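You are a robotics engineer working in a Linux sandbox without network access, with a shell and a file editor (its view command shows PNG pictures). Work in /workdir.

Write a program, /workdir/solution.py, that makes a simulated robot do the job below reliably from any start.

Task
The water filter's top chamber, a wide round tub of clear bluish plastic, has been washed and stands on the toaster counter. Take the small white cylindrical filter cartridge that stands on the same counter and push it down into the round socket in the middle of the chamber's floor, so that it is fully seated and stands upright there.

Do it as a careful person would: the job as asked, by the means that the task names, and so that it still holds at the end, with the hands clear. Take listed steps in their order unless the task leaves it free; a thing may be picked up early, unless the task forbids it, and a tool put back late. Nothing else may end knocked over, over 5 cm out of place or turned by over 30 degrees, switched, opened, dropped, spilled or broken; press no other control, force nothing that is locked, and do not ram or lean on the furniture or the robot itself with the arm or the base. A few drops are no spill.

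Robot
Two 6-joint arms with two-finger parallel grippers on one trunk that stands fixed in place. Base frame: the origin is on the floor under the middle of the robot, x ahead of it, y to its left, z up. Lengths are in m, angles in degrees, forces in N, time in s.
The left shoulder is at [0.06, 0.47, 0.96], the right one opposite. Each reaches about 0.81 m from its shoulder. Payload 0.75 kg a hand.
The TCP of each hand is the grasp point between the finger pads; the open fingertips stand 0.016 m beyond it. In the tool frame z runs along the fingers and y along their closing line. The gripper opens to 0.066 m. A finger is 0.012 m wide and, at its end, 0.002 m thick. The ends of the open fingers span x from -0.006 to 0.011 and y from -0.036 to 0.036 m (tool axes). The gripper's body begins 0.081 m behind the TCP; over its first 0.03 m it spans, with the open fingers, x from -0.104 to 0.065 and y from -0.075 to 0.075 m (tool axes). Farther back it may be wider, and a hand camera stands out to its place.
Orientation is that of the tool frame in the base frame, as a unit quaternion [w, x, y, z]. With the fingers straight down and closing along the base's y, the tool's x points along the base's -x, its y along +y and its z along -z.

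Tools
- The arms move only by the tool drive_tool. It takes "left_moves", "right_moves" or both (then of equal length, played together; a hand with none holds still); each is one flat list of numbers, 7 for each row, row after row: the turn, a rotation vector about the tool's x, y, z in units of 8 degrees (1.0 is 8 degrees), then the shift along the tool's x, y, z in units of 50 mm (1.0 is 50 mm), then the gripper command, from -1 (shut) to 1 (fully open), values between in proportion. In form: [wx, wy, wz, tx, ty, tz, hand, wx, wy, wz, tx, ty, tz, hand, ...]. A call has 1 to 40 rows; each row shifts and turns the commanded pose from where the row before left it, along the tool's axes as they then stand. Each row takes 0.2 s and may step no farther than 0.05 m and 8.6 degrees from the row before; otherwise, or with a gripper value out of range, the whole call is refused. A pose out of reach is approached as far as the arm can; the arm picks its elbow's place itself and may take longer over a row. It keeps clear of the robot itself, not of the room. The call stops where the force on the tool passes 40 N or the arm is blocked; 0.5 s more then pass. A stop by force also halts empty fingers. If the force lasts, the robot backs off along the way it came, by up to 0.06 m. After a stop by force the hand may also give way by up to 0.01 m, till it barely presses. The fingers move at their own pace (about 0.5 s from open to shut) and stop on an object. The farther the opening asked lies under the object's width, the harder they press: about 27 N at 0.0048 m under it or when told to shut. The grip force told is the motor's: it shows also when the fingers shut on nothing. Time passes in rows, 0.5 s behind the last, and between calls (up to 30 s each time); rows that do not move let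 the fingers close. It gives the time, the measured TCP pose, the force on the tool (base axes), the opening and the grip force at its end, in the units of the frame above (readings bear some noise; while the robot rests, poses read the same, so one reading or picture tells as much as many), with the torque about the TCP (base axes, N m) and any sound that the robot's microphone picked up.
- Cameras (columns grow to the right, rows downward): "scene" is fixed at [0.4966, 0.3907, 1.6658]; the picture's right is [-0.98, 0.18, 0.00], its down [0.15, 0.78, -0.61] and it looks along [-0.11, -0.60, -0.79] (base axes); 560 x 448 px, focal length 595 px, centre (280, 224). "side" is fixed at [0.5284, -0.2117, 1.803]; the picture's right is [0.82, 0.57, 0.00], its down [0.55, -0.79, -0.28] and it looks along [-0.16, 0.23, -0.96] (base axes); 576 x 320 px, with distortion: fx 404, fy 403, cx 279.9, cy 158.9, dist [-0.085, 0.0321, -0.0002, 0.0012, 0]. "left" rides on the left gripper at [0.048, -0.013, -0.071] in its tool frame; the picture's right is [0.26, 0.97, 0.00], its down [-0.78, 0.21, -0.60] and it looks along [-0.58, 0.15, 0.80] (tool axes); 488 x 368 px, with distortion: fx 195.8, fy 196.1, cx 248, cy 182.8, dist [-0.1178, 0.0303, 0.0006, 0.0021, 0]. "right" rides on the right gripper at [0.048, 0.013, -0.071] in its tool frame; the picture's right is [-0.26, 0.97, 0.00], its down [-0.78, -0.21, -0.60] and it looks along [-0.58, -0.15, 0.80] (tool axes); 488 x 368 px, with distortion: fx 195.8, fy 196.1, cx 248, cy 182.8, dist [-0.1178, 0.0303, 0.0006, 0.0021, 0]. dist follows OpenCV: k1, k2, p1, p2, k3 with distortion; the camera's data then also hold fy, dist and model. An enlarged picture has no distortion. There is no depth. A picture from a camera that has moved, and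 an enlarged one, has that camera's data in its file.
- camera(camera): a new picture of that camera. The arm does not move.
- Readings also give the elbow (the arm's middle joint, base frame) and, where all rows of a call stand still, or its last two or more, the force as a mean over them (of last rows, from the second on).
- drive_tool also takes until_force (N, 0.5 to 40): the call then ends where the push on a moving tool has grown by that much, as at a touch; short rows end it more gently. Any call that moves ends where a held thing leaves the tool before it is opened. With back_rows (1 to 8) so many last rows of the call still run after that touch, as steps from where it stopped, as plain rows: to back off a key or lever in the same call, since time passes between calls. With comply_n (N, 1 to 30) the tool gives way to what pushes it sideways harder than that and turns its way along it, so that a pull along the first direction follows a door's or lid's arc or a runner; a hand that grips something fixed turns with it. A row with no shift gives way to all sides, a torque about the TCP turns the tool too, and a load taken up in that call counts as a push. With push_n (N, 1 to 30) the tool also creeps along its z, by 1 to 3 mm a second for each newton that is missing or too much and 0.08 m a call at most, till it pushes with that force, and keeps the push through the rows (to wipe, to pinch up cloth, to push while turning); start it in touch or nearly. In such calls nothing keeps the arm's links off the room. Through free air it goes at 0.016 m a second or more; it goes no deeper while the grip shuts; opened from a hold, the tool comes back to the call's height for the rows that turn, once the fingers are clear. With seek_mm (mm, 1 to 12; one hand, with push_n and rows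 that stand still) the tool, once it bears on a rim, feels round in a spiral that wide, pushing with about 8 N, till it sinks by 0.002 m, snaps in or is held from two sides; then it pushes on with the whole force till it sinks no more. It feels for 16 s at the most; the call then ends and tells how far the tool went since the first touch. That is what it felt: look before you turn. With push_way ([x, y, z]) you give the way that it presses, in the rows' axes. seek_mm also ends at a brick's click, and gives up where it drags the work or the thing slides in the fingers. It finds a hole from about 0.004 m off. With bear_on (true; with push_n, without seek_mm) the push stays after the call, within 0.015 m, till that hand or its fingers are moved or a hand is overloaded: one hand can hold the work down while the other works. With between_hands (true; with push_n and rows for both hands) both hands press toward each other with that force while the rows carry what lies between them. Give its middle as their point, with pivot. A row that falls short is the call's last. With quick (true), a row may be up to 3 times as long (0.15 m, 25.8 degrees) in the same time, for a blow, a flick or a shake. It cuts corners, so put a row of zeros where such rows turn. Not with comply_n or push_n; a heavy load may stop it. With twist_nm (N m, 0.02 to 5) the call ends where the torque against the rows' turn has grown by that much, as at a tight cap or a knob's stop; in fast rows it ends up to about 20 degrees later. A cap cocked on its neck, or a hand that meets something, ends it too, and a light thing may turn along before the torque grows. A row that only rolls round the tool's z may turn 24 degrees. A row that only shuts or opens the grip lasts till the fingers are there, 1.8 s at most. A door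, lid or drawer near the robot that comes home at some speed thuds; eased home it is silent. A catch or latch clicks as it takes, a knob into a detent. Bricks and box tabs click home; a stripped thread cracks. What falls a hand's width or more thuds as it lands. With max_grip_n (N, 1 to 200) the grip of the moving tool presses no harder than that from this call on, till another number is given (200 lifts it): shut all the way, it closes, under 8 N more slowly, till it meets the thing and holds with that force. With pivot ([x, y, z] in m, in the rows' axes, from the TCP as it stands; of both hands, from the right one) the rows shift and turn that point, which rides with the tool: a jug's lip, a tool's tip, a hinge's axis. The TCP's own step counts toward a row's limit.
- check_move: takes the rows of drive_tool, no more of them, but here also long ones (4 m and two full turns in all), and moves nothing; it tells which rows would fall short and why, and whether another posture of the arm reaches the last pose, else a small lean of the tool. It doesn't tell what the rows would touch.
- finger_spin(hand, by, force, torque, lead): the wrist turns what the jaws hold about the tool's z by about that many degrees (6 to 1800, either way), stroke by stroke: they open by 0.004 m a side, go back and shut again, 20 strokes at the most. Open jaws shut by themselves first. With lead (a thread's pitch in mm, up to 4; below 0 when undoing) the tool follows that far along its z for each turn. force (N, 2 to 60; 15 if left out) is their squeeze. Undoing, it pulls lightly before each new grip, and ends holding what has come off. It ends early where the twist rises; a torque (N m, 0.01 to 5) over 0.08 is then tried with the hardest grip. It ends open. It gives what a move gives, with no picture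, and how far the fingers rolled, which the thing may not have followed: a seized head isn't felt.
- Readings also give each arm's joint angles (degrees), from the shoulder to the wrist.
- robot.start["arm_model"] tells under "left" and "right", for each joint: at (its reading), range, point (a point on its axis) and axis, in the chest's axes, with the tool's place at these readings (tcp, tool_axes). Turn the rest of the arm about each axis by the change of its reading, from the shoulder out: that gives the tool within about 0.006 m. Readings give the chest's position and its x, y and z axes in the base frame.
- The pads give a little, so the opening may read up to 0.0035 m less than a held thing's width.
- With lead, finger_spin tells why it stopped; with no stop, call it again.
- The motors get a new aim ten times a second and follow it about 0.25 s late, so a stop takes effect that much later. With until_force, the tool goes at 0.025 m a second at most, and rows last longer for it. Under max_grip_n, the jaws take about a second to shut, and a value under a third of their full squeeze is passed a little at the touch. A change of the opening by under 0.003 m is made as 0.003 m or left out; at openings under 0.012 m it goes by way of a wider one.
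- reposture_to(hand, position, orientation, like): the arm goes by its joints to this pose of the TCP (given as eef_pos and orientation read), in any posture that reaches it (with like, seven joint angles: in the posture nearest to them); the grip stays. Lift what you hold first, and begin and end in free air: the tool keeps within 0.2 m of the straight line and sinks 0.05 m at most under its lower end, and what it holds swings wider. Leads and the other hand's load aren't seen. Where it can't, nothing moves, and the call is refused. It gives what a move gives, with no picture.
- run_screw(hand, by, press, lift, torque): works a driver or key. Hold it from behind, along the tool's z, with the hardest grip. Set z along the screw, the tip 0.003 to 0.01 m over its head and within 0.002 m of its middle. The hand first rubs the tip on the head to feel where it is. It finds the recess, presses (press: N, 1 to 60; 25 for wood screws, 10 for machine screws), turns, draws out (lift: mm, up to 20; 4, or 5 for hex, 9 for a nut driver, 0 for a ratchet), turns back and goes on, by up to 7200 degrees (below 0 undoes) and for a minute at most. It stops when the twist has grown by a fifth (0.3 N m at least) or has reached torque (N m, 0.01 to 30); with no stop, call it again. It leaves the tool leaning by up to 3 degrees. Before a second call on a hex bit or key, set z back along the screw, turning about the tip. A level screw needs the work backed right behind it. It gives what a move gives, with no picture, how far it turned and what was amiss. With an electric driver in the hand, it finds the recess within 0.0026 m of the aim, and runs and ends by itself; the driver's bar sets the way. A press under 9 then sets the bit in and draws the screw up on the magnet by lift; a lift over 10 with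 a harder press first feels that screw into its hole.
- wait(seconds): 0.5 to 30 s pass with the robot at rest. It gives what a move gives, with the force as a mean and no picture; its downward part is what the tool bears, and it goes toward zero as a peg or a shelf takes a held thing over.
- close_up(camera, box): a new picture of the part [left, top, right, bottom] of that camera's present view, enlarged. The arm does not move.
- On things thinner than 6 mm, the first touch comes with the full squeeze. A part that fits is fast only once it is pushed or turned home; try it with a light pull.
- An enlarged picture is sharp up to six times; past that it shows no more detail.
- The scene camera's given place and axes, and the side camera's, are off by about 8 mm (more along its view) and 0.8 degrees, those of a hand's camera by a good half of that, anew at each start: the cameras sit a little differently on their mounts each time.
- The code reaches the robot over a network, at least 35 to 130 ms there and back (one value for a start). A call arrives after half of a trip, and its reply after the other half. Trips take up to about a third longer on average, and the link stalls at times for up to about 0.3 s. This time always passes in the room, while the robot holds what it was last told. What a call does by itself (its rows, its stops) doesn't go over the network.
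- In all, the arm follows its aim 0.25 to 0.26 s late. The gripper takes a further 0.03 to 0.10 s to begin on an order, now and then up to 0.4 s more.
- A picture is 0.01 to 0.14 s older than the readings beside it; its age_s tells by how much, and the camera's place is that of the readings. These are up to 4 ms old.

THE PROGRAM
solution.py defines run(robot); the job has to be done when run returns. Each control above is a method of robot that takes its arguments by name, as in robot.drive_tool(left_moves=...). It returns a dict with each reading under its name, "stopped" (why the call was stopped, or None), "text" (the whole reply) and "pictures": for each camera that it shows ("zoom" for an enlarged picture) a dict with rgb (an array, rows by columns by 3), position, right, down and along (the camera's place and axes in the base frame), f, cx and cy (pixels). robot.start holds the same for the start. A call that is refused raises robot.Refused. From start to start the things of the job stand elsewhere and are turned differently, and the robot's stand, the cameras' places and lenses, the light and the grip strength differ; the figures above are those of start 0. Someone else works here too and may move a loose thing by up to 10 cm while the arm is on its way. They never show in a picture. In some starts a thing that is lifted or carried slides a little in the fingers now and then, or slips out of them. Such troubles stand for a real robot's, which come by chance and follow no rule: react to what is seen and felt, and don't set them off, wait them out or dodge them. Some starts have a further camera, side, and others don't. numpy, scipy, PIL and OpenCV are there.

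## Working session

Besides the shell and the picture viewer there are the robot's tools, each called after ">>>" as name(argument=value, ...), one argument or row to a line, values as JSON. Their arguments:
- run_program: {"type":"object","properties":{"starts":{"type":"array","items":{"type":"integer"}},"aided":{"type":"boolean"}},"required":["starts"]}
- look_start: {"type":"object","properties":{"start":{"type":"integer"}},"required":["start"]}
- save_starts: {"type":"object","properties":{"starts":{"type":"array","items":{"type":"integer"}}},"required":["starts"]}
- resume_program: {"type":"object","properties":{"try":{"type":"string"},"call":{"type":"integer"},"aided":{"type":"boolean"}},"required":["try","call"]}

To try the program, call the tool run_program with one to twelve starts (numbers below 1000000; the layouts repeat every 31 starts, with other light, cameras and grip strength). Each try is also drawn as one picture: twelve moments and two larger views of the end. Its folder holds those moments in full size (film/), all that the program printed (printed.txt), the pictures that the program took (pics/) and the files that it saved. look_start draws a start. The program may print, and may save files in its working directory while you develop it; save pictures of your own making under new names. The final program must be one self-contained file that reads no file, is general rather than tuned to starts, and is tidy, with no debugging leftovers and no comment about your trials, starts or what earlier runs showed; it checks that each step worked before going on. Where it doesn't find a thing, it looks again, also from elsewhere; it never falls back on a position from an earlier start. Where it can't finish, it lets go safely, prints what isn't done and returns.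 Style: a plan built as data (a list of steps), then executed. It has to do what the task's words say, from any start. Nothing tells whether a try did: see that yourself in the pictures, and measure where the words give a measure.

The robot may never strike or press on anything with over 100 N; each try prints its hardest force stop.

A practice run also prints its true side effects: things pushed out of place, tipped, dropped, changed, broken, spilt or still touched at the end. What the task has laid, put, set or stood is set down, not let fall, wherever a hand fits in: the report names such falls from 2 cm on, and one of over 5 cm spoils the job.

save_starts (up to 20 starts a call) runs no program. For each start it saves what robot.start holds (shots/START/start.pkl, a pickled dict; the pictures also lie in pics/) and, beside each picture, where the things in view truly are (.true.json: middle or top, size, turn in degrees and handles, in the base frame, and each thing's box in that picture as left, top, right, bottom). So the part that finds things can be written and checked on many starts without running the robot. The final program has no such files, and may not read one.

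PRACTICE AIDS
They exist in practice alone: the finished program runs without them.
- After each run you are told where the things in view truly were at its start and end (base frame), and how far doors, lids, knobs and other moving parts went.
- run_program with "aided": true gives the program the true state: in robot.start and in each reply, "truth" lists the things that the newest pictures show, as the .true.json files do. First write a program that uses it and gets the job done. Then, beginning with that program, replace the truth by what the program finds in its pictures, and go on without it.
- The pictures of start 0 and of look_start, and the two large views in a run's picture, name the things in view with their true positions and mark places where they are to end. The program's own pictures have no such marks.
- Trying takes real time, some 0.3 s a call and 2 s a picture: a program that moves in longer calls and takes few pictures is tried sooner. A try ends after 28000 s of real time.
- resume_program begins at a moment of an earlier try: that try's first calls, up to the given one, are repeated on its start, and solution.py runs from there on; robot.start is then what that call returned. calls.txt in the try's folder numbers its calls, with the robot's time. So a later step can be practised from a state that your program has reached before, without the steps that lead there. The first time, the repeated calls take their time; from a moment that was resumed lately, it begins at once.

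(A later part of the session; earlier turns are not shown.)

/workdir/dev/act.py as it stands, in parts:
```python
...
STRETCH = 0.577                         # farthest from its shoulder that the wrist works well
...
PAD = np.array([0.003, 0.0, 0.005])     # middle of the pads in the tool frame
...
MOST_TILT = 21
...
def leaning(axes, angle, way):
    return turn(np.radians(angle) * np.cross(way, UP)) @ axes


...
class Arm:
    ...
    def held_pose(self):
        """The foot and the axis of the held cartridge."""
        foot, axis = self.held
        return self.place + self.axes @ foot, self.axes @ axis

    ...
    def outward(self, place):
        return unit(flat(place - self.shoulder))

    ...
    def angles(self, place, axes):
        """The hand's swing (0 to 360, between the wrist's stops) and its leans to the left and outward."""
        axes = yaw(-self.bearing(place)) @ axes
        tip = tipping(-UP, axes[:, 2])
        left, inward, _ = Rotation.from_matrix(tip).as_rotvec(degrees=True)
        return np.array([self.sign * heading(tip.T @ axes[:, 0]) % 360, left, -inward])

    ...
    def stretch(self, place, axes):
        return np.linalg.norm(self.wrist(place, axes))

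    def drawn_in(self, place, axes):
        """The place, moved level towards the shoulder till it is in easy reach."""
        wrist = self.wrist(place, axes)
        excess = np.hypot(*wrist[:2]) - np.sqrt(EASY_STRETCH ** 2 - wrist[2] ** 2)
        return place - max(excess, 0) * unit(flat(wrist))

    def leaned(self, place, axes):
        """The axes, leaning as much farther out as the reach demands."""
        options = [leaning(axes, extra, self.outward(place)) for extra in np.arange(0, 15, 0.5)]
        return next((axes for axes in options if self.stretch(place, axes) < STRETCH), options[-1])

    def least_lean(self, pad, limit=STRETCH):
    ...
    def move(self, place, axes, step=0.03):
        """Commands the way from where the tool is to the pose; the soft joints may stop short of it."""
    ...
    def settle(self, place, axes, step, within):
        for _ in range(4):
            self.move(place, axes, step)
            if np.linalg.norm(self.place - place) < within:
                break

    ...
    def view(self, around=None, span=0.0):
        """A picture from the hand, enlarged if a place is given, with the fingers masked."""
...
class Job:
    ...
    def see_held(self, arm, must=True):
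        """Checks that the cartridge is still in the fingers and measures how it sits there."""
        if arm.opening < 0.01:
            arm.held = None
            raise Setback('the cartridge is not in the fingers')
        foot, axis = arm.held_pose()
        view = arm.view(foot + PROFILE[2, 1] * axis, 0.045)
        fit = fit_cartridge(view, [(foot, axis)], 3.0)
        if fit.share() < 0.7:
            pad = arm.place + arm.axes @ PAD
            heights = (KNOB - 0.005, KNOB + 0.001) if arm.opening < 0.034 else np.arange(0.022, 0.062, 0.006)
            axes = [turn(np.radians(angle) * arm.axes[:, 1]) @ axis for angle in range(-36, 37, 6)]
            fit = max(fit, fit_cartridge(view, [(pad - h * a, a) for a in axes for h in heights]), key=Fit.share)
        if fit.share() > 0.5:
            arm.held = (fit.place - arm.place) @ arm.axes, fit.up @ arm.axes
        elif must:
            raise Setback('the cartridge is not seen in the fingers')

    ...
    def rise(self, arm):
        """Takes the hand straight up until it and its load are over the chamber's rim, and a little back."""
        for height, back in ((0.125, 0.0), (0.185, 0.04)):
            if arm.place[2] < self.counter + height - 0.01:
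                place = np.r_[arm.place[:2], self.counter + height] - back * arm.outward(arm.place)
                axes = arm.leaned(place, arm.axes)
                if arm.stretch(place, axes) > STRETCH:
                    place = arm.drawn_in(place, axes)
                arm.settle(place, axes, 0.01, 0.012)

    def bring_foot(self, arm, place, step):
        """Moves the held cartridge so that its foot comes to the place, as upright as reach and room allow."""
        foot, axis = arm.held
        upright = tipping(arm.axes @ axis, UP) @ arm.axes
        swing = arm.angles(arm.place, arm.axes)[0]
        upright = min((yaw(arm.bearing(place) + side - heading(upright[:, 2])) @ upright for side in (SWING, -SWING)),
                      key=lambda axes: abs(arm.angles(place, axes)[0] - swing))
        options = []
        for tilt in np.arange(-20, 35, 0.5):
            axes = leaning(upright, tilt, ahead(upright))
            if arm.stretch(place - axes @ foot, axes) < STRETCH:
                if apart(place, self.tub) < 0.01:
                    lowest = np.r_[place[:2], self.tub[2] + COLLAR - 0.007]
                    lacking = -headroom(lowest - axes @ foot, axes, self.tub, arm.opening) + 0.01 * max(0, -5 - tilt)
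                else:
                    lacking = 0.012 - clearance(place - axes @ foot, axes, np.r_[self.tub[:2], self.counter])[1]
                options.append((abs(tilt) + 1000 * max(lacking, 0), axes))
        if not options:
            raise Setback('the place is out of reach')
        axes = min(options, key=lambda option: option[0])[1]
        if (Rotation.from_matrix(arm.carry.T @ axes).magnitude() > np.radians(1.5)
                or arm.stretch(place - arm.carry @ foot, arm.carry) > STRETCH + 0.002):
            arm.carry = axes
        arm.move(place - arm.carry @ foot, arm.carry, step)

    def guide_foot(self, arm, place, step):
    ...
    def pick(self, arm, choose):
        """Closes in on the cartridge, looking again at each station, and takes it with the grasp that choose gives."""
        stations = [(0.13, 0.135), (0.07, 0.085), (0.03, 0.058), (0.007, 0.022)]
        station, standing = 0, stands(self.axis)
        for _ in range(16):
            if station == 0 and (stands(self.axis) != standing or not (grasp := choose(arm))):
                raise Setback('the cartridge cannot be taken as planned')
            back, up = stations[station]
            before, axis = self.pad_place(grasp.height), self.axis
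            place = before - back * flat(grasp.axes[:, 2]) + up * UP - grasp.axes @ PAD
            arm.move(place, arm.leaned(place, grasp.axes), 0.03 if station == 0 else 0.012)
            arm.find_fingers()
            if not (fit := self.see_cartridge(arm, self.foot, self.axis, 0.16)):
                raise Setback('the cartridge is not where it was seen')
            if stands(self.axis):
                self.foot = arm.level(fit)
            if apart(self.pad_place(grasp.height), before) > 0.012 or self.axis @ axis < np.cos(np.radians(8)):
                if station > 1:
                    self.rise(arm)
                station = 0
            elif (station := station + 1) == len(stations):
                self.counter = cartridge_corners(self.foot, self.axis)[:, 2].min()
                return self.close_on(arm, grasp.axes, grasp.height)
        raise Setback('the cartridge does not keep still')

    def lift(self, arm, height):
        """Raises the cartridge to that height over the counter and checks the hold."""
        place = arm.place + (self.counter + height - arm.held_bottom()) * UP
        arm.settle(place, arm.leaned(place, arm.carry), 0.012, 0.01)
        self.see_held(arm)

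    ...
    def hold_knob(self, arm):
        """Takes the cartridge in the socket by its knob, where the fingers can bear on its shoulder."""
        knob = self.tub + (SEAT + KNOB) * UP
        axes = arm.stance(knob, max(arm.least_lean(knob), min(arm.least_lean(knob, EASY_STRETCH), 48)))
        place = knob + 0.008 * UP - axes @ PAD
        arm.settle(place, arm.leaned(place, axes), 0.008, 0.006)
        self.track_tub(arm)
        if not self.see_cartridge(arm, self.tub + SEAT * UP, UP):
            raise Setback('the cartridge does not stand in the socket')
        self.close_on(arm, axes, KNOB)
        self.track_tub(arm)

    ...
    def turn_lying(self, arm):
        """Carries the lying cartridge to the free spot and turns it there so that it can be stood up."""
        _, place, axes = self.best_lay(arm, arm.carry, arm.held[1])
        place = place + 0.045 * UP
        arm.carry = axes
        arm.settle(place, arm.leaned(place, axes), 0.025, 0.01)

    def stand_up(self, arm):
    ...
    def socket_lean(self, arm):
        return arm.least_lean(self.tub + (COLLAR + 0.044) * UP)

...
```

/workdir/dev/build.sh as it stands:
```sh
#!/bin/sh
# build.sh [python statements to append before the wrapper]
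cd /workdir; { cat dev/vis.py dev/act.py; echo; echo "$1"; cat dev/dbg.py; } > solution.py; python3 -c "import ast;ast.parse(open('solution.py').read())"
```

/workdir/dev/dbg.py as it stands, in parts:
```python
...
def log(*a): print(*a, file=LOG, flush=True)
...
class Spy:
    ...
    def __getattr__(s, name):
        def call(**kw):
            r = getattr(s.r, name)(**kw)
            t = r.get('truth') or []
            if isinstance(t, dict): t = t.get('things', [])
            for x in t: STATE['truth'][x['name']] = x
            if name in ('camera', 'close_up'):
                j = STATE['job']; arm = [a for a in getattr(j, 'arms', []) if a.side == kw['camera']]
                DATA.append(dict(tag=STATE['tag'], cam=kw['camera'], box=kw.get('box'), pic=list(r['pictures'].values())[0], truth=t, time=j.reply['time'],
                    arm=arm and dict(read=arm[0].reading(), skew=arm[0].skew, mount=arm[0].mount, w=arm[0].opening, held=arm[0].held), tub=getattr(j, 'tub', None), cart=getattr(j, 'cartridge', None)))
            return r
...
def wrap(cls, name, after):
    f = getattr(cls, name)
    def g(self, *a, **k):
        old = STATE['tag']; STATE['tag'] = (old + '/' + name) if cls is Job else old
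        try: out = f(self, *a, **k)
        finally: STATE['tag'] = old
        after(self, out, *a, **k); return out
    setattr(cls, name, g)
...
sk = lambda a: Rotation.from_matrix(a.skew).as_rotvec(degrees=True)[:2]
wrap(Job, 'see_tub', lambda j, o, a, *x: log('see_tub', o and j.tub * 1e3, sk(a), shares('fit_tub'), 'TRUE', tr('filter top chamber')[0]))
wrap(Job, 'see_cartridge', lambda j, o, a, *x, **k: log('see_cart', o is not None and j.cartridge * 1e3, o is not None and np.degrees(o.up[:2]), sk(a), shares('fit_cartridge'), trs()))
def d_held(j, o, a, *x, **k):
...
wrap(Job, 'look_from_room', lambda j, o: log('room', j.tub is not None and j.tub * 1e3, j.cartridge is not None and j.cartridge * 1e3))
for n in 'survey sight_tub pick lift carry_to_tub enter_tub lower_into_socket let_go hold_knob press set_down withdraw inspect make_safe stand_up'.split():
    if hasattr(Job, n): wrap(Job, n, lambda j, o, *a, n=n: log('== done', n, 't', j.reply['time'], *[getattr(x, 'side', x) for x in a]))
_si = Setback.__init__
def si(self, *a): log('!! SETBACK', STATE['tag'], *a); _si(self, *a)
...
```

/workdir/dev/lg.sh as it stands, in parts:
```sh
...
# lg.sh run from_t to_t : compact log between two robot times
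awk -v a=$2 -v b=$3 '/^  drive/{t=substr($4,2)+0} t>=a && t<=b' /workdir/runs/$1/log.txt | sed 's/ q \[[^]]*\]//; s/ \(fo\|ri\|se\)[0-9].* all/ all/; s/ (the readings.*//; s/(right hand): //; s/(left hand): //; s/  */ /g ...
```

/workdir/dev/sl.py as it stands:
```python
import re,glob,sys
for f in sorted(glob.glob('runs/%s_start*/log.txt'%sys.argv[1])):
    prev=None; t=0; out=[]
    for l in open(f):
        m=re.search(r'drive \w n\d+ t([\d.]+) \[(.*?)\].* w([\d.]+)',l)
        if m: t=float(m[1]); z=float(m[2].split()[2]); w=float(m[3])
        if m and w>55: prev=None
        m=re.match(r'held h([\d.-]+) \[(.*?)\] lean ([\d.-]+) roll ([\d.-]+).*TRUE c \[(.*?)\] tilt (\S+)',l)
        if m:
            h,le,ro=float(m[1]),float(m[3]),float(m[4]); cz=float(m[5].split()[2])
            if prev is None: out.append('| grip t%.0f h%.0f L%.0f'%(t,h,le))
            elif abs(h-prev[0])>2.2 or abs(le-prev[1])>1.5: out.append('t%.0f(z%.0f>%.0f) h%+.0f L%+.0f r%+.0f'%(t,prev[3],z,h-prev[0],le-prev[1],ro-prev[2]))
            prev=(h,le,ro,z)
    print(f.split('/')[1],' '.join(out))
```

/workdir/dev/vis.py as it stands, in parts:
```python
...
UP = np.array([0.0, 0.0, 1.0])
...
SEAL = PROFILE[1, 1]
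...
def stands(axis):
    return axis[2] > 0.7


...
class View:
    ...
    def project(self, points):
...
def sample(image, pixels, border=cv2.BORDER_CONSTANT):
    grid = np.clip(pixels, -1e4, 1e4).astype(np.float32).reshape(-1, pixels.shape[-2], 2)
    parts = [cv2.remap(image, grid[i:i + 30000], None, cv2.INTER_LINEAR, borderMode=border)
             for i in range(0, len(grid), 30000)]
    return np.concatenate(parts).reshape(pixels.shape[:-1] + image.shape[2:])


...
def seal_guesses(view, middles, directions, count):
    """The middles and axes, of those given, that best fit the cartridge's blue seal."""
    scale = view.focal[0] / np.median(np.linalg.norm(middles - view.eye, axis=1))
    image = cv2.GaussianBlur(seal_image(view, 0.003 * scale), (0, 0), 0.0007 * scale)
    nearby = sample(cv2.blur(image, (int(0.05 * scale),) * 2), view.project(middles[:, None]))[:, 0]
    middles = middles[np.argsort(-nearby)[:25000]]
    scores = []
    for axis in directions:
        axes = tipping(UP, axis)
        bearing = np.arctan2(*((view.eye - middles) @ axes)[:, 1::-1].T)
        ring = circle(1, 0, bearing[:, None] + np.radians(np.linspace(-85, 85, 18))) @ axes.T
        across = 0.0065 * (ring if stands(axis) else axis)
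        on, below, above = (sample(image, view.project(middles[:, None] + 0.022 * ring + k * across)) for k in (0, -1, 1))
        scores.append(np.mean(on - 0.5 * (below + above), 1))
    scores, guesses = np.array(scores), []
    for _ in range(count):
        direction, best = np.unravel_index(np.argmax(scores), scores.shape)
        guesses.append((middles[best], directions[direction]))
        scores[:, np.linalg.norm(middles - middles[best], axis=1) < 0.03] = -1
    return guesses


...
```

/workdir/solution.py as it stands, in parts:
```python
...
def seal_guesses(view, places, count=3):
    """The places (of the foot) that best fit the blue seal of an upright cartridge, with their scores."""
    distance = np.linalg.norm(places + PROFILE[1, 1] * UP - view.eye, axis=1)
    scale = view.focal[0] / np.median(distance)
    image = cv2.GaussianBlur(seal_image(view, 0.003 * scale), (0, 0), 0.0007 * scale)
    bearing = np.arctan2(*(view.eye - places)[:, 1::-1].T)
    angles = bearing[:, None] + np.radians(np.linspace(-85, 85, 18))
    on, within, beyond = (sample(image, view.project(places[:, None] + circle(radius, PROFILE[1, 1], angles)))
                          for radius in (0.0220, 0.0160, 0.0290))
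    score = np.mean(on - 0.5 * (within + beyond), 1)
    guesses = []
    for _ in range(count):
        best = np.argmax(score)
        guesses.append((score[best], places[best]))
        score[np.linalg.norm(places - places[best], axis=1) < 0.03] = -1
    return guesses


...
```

```bash
cd /workdir; python3 - <<'E'
s=open('dev/vis.py').read()
s=s.replace('''        across = 0.0065 * (ring if stands(axis) else axis)
        on, below, above = (sample(image, view.project(middles[:, None] + 0.022 * ring + k * across)) for k in (0, -1, 1))
''','''        on, within, beyond = (sample(image, view.project(middles[:, None] + radius * ring + along * axis))
                              for radius, along in ((0.022, 0), (0.016, 0.002), (0.029, -0.002)))
''').replace("on - 0.5 * (below + above)","on - 0.5 * (within + beyond)")
open('dev/vis.py','w').write(s)
s=open('dev/act.py').read()
s=s.replace('''    def leaned(self, place, axes):
        """The axes, leaning as much farther out as the reach demands."""
        options = [leaning(axes, extra, self.outward(place)) for extra in np.arange(0, 15, 0.5)]
        return next((axes for axes in options if self.stretch(place, axes) < STRETCH), options[-1])
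''','''    def in_reach(self, place, axes):
        """The pose, leaning as much farther out as the reach demands, and drawn in if that is not enough."""
        for extra in np.arange(0, 12, 0.5):
            leaned = leaning(axes, extra, self.outward(place))
            if self.stretch(place, leaned) < STRETCH:
                return place, leaned
        return self.drawn_in(place, axes), axes
''')
s=s.replace('''                axes = arm.leaned(place, arm.axes)
                if arm.stretch(place, axes) > STRETCH:
                    place = arm.drawn_in(place, axes)
                arm.settle(place, axes, 0.01, 0.012)
''','''                arm.settle(*arm.in_reach(place, arm.axes), 0.01, 0.012)
''')
s=s.replace("arm.move(place, arm.leaned(place, grasp.axes), 0.03","arm.move(*arm.in_reach(place, grasp.axes), 0.03")
s=s.replace("arm.settle(place, arm.leaned(place, arm.carry), 0.012","arm.settle(*arm.in_reach(place, arm.carry), 0.012")
s=s.replace("arm.settle(place, arm.leaned(place, axes), 0.008","arm.settle(*arm.in_reach(place, axes), 0.008")
s=s.replace('''        place = place + 0.045 * UP
        arm.carry = axes
        arm.settle(place, arm.leaned(place, axes), 0.025, 0.01)
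''','''        arm.carry = axes
        arm.settle(*arm.in_reach(place + 0.045 * UP, axes), 0.025, 0.01)
''')
s=s.replace('''        foot, axis = arm.held
        if (PAD - foot) @ axis > SEAL + 0.002 or arm.held_pose()[1][2] < np.cos(np.radians(MOST_TILT)):
''','''        foot, axis = arm.held
        tilt = self.socket_lean(arm) - np.degrees(np.arccos(-axis[2]))
        if (PAD - foot) @ axis > SEAL + 0.002 or tilt > MOST_TILT - 4:
''')
assert 'leaned(' not in s
open('dev/act.py','w').write(s)
s=open('dev/dbg.py').read()
s=s.replace("getattr(j, 'cartridge', None)","getattr(j, 'foot', None), axis=getattr(j, 'axis', None)").replace("j.cartridge","j.foot")
s=s.replace("np.degrees(o.up[:2]), sk(a)","np.degrees(o.up[:2] if stands(o.up) else [np.arctan2(o.up[1], o.up[0]), o.up[2], 9]), sk(a)")
s=s.replace("'survey sight_tub pick lift carry_to_tub enter_tub lower_into_socket let_go hold_knob press set_down withdraw inspect make_safe stand_up'","'survey sight_tub pick lift carry_to_tub enter_tub lower_into_socket let_go hold_knob press put_down carry_low turn_lying withdraw inspect stand_up'")
s=s.replace("*[getattr(x, 'side', x) for x in a]","*[getattr(x, 'side', getattr(x, '__name__', x)) for x in a]")
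s=s.replace("_si = Setback","wrap(Job, 'close_on', lambda j, o, a, ax, h: log('== grasp', a.side, a.angles(a.place, ax), 'h%.0f' % (h * 1e3)))\n_si = Setback")
open('dev/dbg.py','w').write(s)
E
cat > dev/sum.sh <<'E'
#!/bin/sh
# sum.sh 021 : short account of the runs
for d in /workdir/runs/$1_start*; do echo "## $(basename $d): $(grep -h '^== ' $d/log.txt | sed 's/\[ */[/; s/  */ /g' | awk '$2=="grasp"{printf "{%s %s %s %s %s} ", substr($3,1,1),$4,$5,$6,$7; next} $3=="pick"{printf "%s ", substr($7,1,7); next} {printf "%s ", substr($3,1,5)}' | sed 's/sight //g; s/withd //g; s/let_g //g; s/carry enter lower/IN/g; s/hold_ lower press inspe/PRESS/') t=$(grep -h '^== done' $d/log.txt | tail -1 | awk '{print $5}')"
grep -h 'SETBACK\|Error\|Refused' $d/log.txt | cut -c1-130; grep -h 'stopped in' $d/log.txt | grep -v until_force | sed 's/ q \[[^]]*\]//' | cut -c1-150; done
E
dev/build.sh
```

```text
(no output)
```

>>> run_program(
  starts=[1,7,9,8],
  aided=true,
)

```text
start 1: the program ran to its end; ended at 170 s after 162 calls; force stops 0; side effects: none; picture: runs/024_start1/film.png
truly, at the start (base frame, m): new filter cartridge middle [0.588, -0.281, 0.947], turned 131.0 degrees; filter cartridge socket top [0.56, 0.01, 0.918], turned 180.0 degrees; microwave popcorn button middle [0.58, 0.377, 1.045], slid to -0.0 (shut 0.0, open 0.002); microwave one minute button middle [0.58, 0.377, 1.021], slid to -0.0 (shut 0.0, open 0.002); microwave four minute button middle [0.58, 0.377, 0.998], slid to -0.0 (shut 0.0, open 0.002); microwave plus ten seconds button middle [0.58, 0.377, 0.974], slid to -0.0 (shut 0.0, open 0.002); microwave door middle [0.592, 0.594, 0.995], turned to 0.0 degrees (shut 0.0, open 92.0)
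truly, at the end (base frame, m): new filter cartridge middle [0.561, 0.01, 0.955], turned -176.0 degrees; filter cartridge socket top [0.56, 0.011, 0.918], turned -180.0 degrees; microwave popcorn button middle [0.58, 0.377, 1.045], slid to -0.0 (shut 0.0, open 0.002); microwave one minute button middle [0.58, 0.377, 1.021], slid to -0.0 (shut 0.0, open 0.002); microwave four minute button middle [0.58, 0.377, 0.998], slid to -0.0 (shut 0.0, open 0.002); microwave plus ten seconds button middle [0.58, 0.377, 0.974], slid to -0.0 (shut 0.0, open 0.002); microwave door middle [0.592, 0.594, 0.995], turned to 0.0 degrees (shut 0.0, open 92.0)
truly, parts that move: microwave popcorn button slides from 0 (shut) to 2 (open) mm: -0 at the start, -0 to -0 on the way, -0 at the end; microwave one minute button slides from 0 (shut) to 2 (open) mm: -0 at the start, -0 to -0 on the way, -0 at the end; microwave four minute button slides from 0 (shut) to 2 (open) mm: -0 at the start, -0 to -0 on the way, -0 at the end; microwave plus ten seconds button slides from 0 (shut) to 2 (open) mm: -0 at the start, -0 to -0 on the way, -0 at the end; microwave door turns from 0 (shut) to 92 (open) degrees: 0 at the start, 0 to 0 on the way, 0 at the end; toaster cancel button slides from 0 (shut) to 2 (open) mm: -0 at the start, -0 to -0 on the way, -0 at the end; toaster shade dial turns from 0 (shut) to 200 (open) degrees: 100 at the start, 100 to 100 on the way, 100 at the end; cutlery drawer slides from 0 (shut) to 417 (open) mm: 0 at the start, 0 to 0 on the way, 0 at the end
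Setback: the cartridge did not take a firm push.
Done: the cartridge is pressed home and stands upright in the socket.

start 7: the program ran to its end; ended at 210 s after 162 calls; force stops 0; side effects: none; picture: runs/024_start7/film.png
truly, at the start (base frame, m): new filter cartridge middle [0.569, -0.171, 0.947], turned 4.0 degrees; filter cartridge socket top [0.56, 0.01, 0.918], turned 180.0 degrees; filter top chamber middle [0.56, 0.01, 0.955], turned 180.0 degrees; microwave drink button middle [0.58, 0.325, 1.045], slid to -0.0 (shut 0.0, open 0.002)
truly, at the end (base frame, m): new filter cartridge middle [0.582, 0.013, 0.955], turned 125.0 degrees; filter cartridge socket top [0.579, 0.013, 0.918], turned -175.0 degrees; microwave drink button middle [0.58, 0.325, 1.045], slid to -0.0 (shut 0.0, open 0.002); microwave door middle [0.592, 0.594, 0.995], turned to 0.0 degrees (shut 0.0, open 92.0); microwave door release button middle [0.58, 0.351, 0.895], slid to -0.0 (shut 0.0, open 0.002)
truly, parts that move: microwave drink button slides from 0 (shut) to 2 (open) mm: -0 at the start, -0 to -0 on the way, -0 at the end; toaster cancel button slides from 0 (shut) to 2 (open) mm: -0 at the start, -0 to -0 on the way, -0 at the end; microwave door turns from 0 (shut) to 92 (open) degrees: 0 at the start, 0 to 0 on the way, 0 at the end; microwave door release button slides from 0 (shut) to 2 (open) mm: -0 at the start, -0 to -0 on the way, -0 at the end; cutlery drawer slides from 0 (shut) to 417 (open) mm: 0 at the start, 0 to 0 on the way, 0 at the end; toaster shade dial turns from 0 (shut) to 200 (open) degrees: 100 at the start, 100 to 100 on the way, 100 at the end; microwave plus sixty seconds button slides from 0 (shut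) to 2 (open) mm: -0 at the start, -0 to -0 on the way, -0 at the end; microwave start button slides from 0 (shut) to 2 (open) mm: -0 at the start, -0 to -0 on the way, -0 at the end
Setback: the cartridge has turned too far in the fingers.
Done: the cartridge is pressed home and stands upright in the socket.

start 9: the program ran to its end; ended at 139 s after 130 calls; force stops 0; side effects: none; picture: runs/024_start9/film.png
truly, at the start (base frame, m): new filter cartridge middle [0.588, -0.188, 0.947], turned 149.0 degrees; filter cartridge socket top [0.61, 0.01, 0.918], turned 180.0 degrees; microwave popcorn button middle [0.63, 0.377, 1.045], slid to -0.0 (shut 0.0, open 0.002); microwave one minute button middle [0.63, 0.377, 1.021], slid to -0.0 (shut 0.0, open 0.002); microwave potato button middle [0.63, 0.351, 1.045], slid to -0.0 (shut 0.0, open 0.002); microwave two minute button middle [0.63, 0.351, 1.021], slid to -0.0 (shut 0.0, open 0.002); microwave four minute button middle [0.63, 0.377, 0.998], slid to -0.0 (shut 0.0, open 0.002); microwave drink button middle [0.63, 0.325, 1.045], slid to -0.0 (shut 0.0, open 0.002); microwave five minute button middle [0.63, 0.351, 0.998], slid to -0.0 (shut 0.0, open 0.002); microwave three minute button middle [0.63, 0.325, 1.021], slid to -0.0 (shut 0.0, open 0.002); microwave plus ten seconds button middle [0.63, 0.377, 0.974], slid to -0.0 (shut 0.0, open 0.002); microwave six minute button middle [0.63, 0.325, 0.998], slid to -0.0 (shut 0.0, open 0.002); microwave plus thirty seconds button middle [0.63, 0.351, 0.974], slid to -0.0 (shut 0.0, open 0.002); microwave door middle [0.642, 0.594, 0.995], turned to 0.0 degrees (shut 0.0, open 92.0); microwave stop button middle [0.63, 0.377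, 0.946], slid to -0.0 (shut 0.0, open 0.002); microwave plus sixty seconds button middle [0.63, 0.325, 0.974], slid to -0.0 (shut 0.0, open 0.002)
truly, at the end (base frame, m): new filter cartridge middle [0.612, 0.008, 0.955], turned 167.0 degrees; filter cartridge socket top [0.61, 0.01, 0.918], turned -180.0 degrees; microwave popcorn button middle [0.63, 0.377, 1.045], slid to -0.0 (shut 0.0, open 0.002); microwave potato button middle [0.63, 0.351, 1.045], slid to -0.0 (shut 0.0, open 0.002); microwave one minute button middle [0.63, 0.377, 1.021], slid to -0.0 (shut 0.0, open 0.002); microwave drink button middle [0.63, 0.325, 1.045], slid to -0.0 (shut 0.0, open 0.002); microwave two minute button middle [0.63, 0.351, 1.021], slid to -0.0 (shut 0.0, open 0.002); microwave four minute button middle [0.63, 0.377, 0.998], slid to -0.0 (shut 0.0, open 0.002); microwave three minute button middle [0.63, 0.325, 1.021], slid to -0.0 (shut 0.0, open 0.002); microwave five minute button middle [0.63, 0.351, 0.998], slid to -0.0 (shut 0.0, open 0.002); microwave plus ten seconds button middle [0.63, 0.377, 0.974], slid to -0.0 (shut 0.0, open 0.002); microwave six minute button middle [0.63, 0.325, 0.998], slid to -0.0 (shut 0.0, open 0.002); microwave plus thirty seconds button middle [0.63, 0.351, 0.974], slid to -0.0 (shut 0.0, open 0.002); microwave plus sixty seconds button middle [0.63, 0.325, 0.974], slid to -0.0 (shut 0.0, open 0.002); microwave stop button middle [0.63, 0.377, 0.946], slid to -0.0 (shut 0.0, open 0.002); microwave door middle [0.642, 0.594, 0.995], turned to 0.0 degrees (shut 0.0, open 92.0)
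truly, parts that move: microwave popcorn button slides from 0 (shut) to 2 (open) mm: -0 at the start, -0 to -0 on the way, -0 at the end; microwave one minute button slides from 0 (shut) to 2 (open) mm: -0 at the start, -0 to -0 on the way, -0 at the end; microwave potato button slides from 0 (shut) to 2 (open) mm: -0 at the start, -0 to -0 on the way, -0 at the end; microwave two minute button slides from 0 (shut) to 2 (open) mm: -0 at the start, -0 to -0 on the way, -0 at the end; microwave four minute button slides from 0 (shut) to 2 (open) mm: -0 at the start, -0 to -0 on the way, -0 at the end; microwave drink button slides from 0 (shut) to 2 (open) mm: -0 at the start, -0 to -0 on the way, -0 at the end; microwave five minute button slides from 0 (shut) to 2 (open) mm: -0 at the start, -0 to -0 on the way, -0 at the end; microwave three minute button slides from 0 (shut) to 2 (open) mm: -0 at the start, -0 to -0 on the way, -0 at the end
Done: the cartridge is pressed home and stands upright in the socket.

start 8: the program ran to its end; ended at 661 s after 731 calls; force stops 2, the hardest at 40 N; side effects: filter cartridge on the floor; filter cartridge was not pressed home; picture: runs/024_start8/film.png
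truly, at the start (base frame, m): new filter cartridge middle [0.609, -0.225, 0.947], turned -179.0 degrees; filter cartridge socket top [0.56, 0.06, 0.918], turned 180.0 degrees; filter top chamber middle [0.56, 0.06, 0.955], turned 180.0 degrees; microwave drink button middle [0.58, 0.375, 1.045], slid to -0.0 (shut 0.0, open 0.002); microwave three minute button middle [0.58, 0.375, 1.021], slid to -0.0 (shut 0.0, open 0.002); microwave six minute button middle [0.58, 0.375, 0.998], slid to -0.0 (shut 0.0, open 0.002); microwave potato button middle [0.58, 0.401, 1.045], slid to -0.0 (shut 0.0, open 0.002); microwave plus sixty seconds button middle [0.58, 0.375, 0.974], slid to -0.0 (shut 0.0, open 0.002)
truly, at the end (base frame, m): filter cartridge socket top [0.56, 0.06, 0.918], turned -180.0 degrees; microwave popcorn button middle [0.58, 0.427, 1.045], slid to -0.0 (shut 0.0, open 0.002); microwave potato button middle [0.58, 0.401, 1.045], slid to -0.0 (shut 0.0, open 0.002); microwave one minute button middle [0.58, 0.427, 1.021], slid to -0.0 (shut 0.0, open 0.002); microwave drink button middle [0.58, 0.375, 1.045], slid to -0.0 (shut 0.0, open 0.002); microwave two minute button middle [0.58, 0.401, 1.021], slid to -0.0 (shut 0.0, open 0.002); microwave three minute button middle [0.58, 0.375, 1.021], slid to -0.0 (shut 0.0, open 0.002); microwave four minute button middle [0.58, 0.427, 0.998], slid to -0.0 (shut 0.0, open 0.002); microwave five minute button middle [0.58, 0.401, 0.998], slid to -0.0 (shut 0.0, open 0.002); microwave six minute button middle [0.58, 0.375, 0.998], slid to -0.0 (shut 0.0, open 0.002); microwave plus ten seconds button middle [0.58, 0.427, 0.974], slid to -0.0 (shut 0.0, open 0.002); microwave plus thirty seconds button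 middle [0.58, 0.401, 0.974], slid to -0.0 (shut 0.0, open 0.002); microwave plus sixty seconds button middle [0.58, 0.375, 0.974], slid to -0.0 (shut 0.0, open 0.002); microwave stop button middle [0.58, 0.427, 0.946], slid to -0.0 (shut 0.0, open 0.002); microwave start button middle [0.58, 0.375, 0.946], slid to -0.0 (shut 0.0, open 0.002); microwave door middle [0.592, 0.644, 0.995], turned to 0.0 degrees (shut 0.0, open 92.0)
truly, parts that move: microwave drink button slides from 0 (shut) to 2 (open) mm: -0 at the start, -0 to -0 on the way, -0 at the end; microwave three minute button slides from 0 (shut) to 2 (open) mm: -0 at the start, -0 to -0 on the way, -0 at the end; microwave six minute button slides from 0 (shut) to 2 (open) mm: -0 at the start, -0 to -0 on the way, -0 at the end; microwave potato button slides from 0 (shut) to 2 (open) mm: -0 at the start, -0 to -0 on the way, -0 at the end; microwave plus sixty seconds button slides from 0 (shut) to 2 (open) mm: -0 at the start, -0 to -0 on the way, -0 at the end; microwave popcorn button slides from 0 (shut) to 2 (open) mm: -0 at the start, -0 to -0 on the way, -0 at the end; microwave one minute button slides from 0 (shut) to 2 (open) mm: -0 at the start, -0 to -0 on the way, -0 at the end; microwave two minute button slides from 0 (shut) to 2 (open) mm: -0 at the start, -0 to -0 on the way, -0 at the end
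Setback: the cartridge has turned too far in the fingers.
Setback: the left arm was stopped: stopped in row 6 (left hand): the force on the tool passed its limit at 40 N (the readings are from after the stop); the commanded pose is now the measured one.
Setback: the cartridge is not where it was seen.
Setback: the cartridge is not where it was seen.
Setback: the cartridge was not found.
Setback: the cartridge is not where it was seen.
Setback: the cartridge is not where it was seen.
Setback: the cartridge is not where it was seen.
Setback: the cartridge is not where it was seen.
Setback: the cartridge cannot be taken as planned.
Setback: the cartridge is not where it was seen.
Setback: the cartridge cannot be taken as planned.
Not done: the cartridge is not seated in the socket.
```

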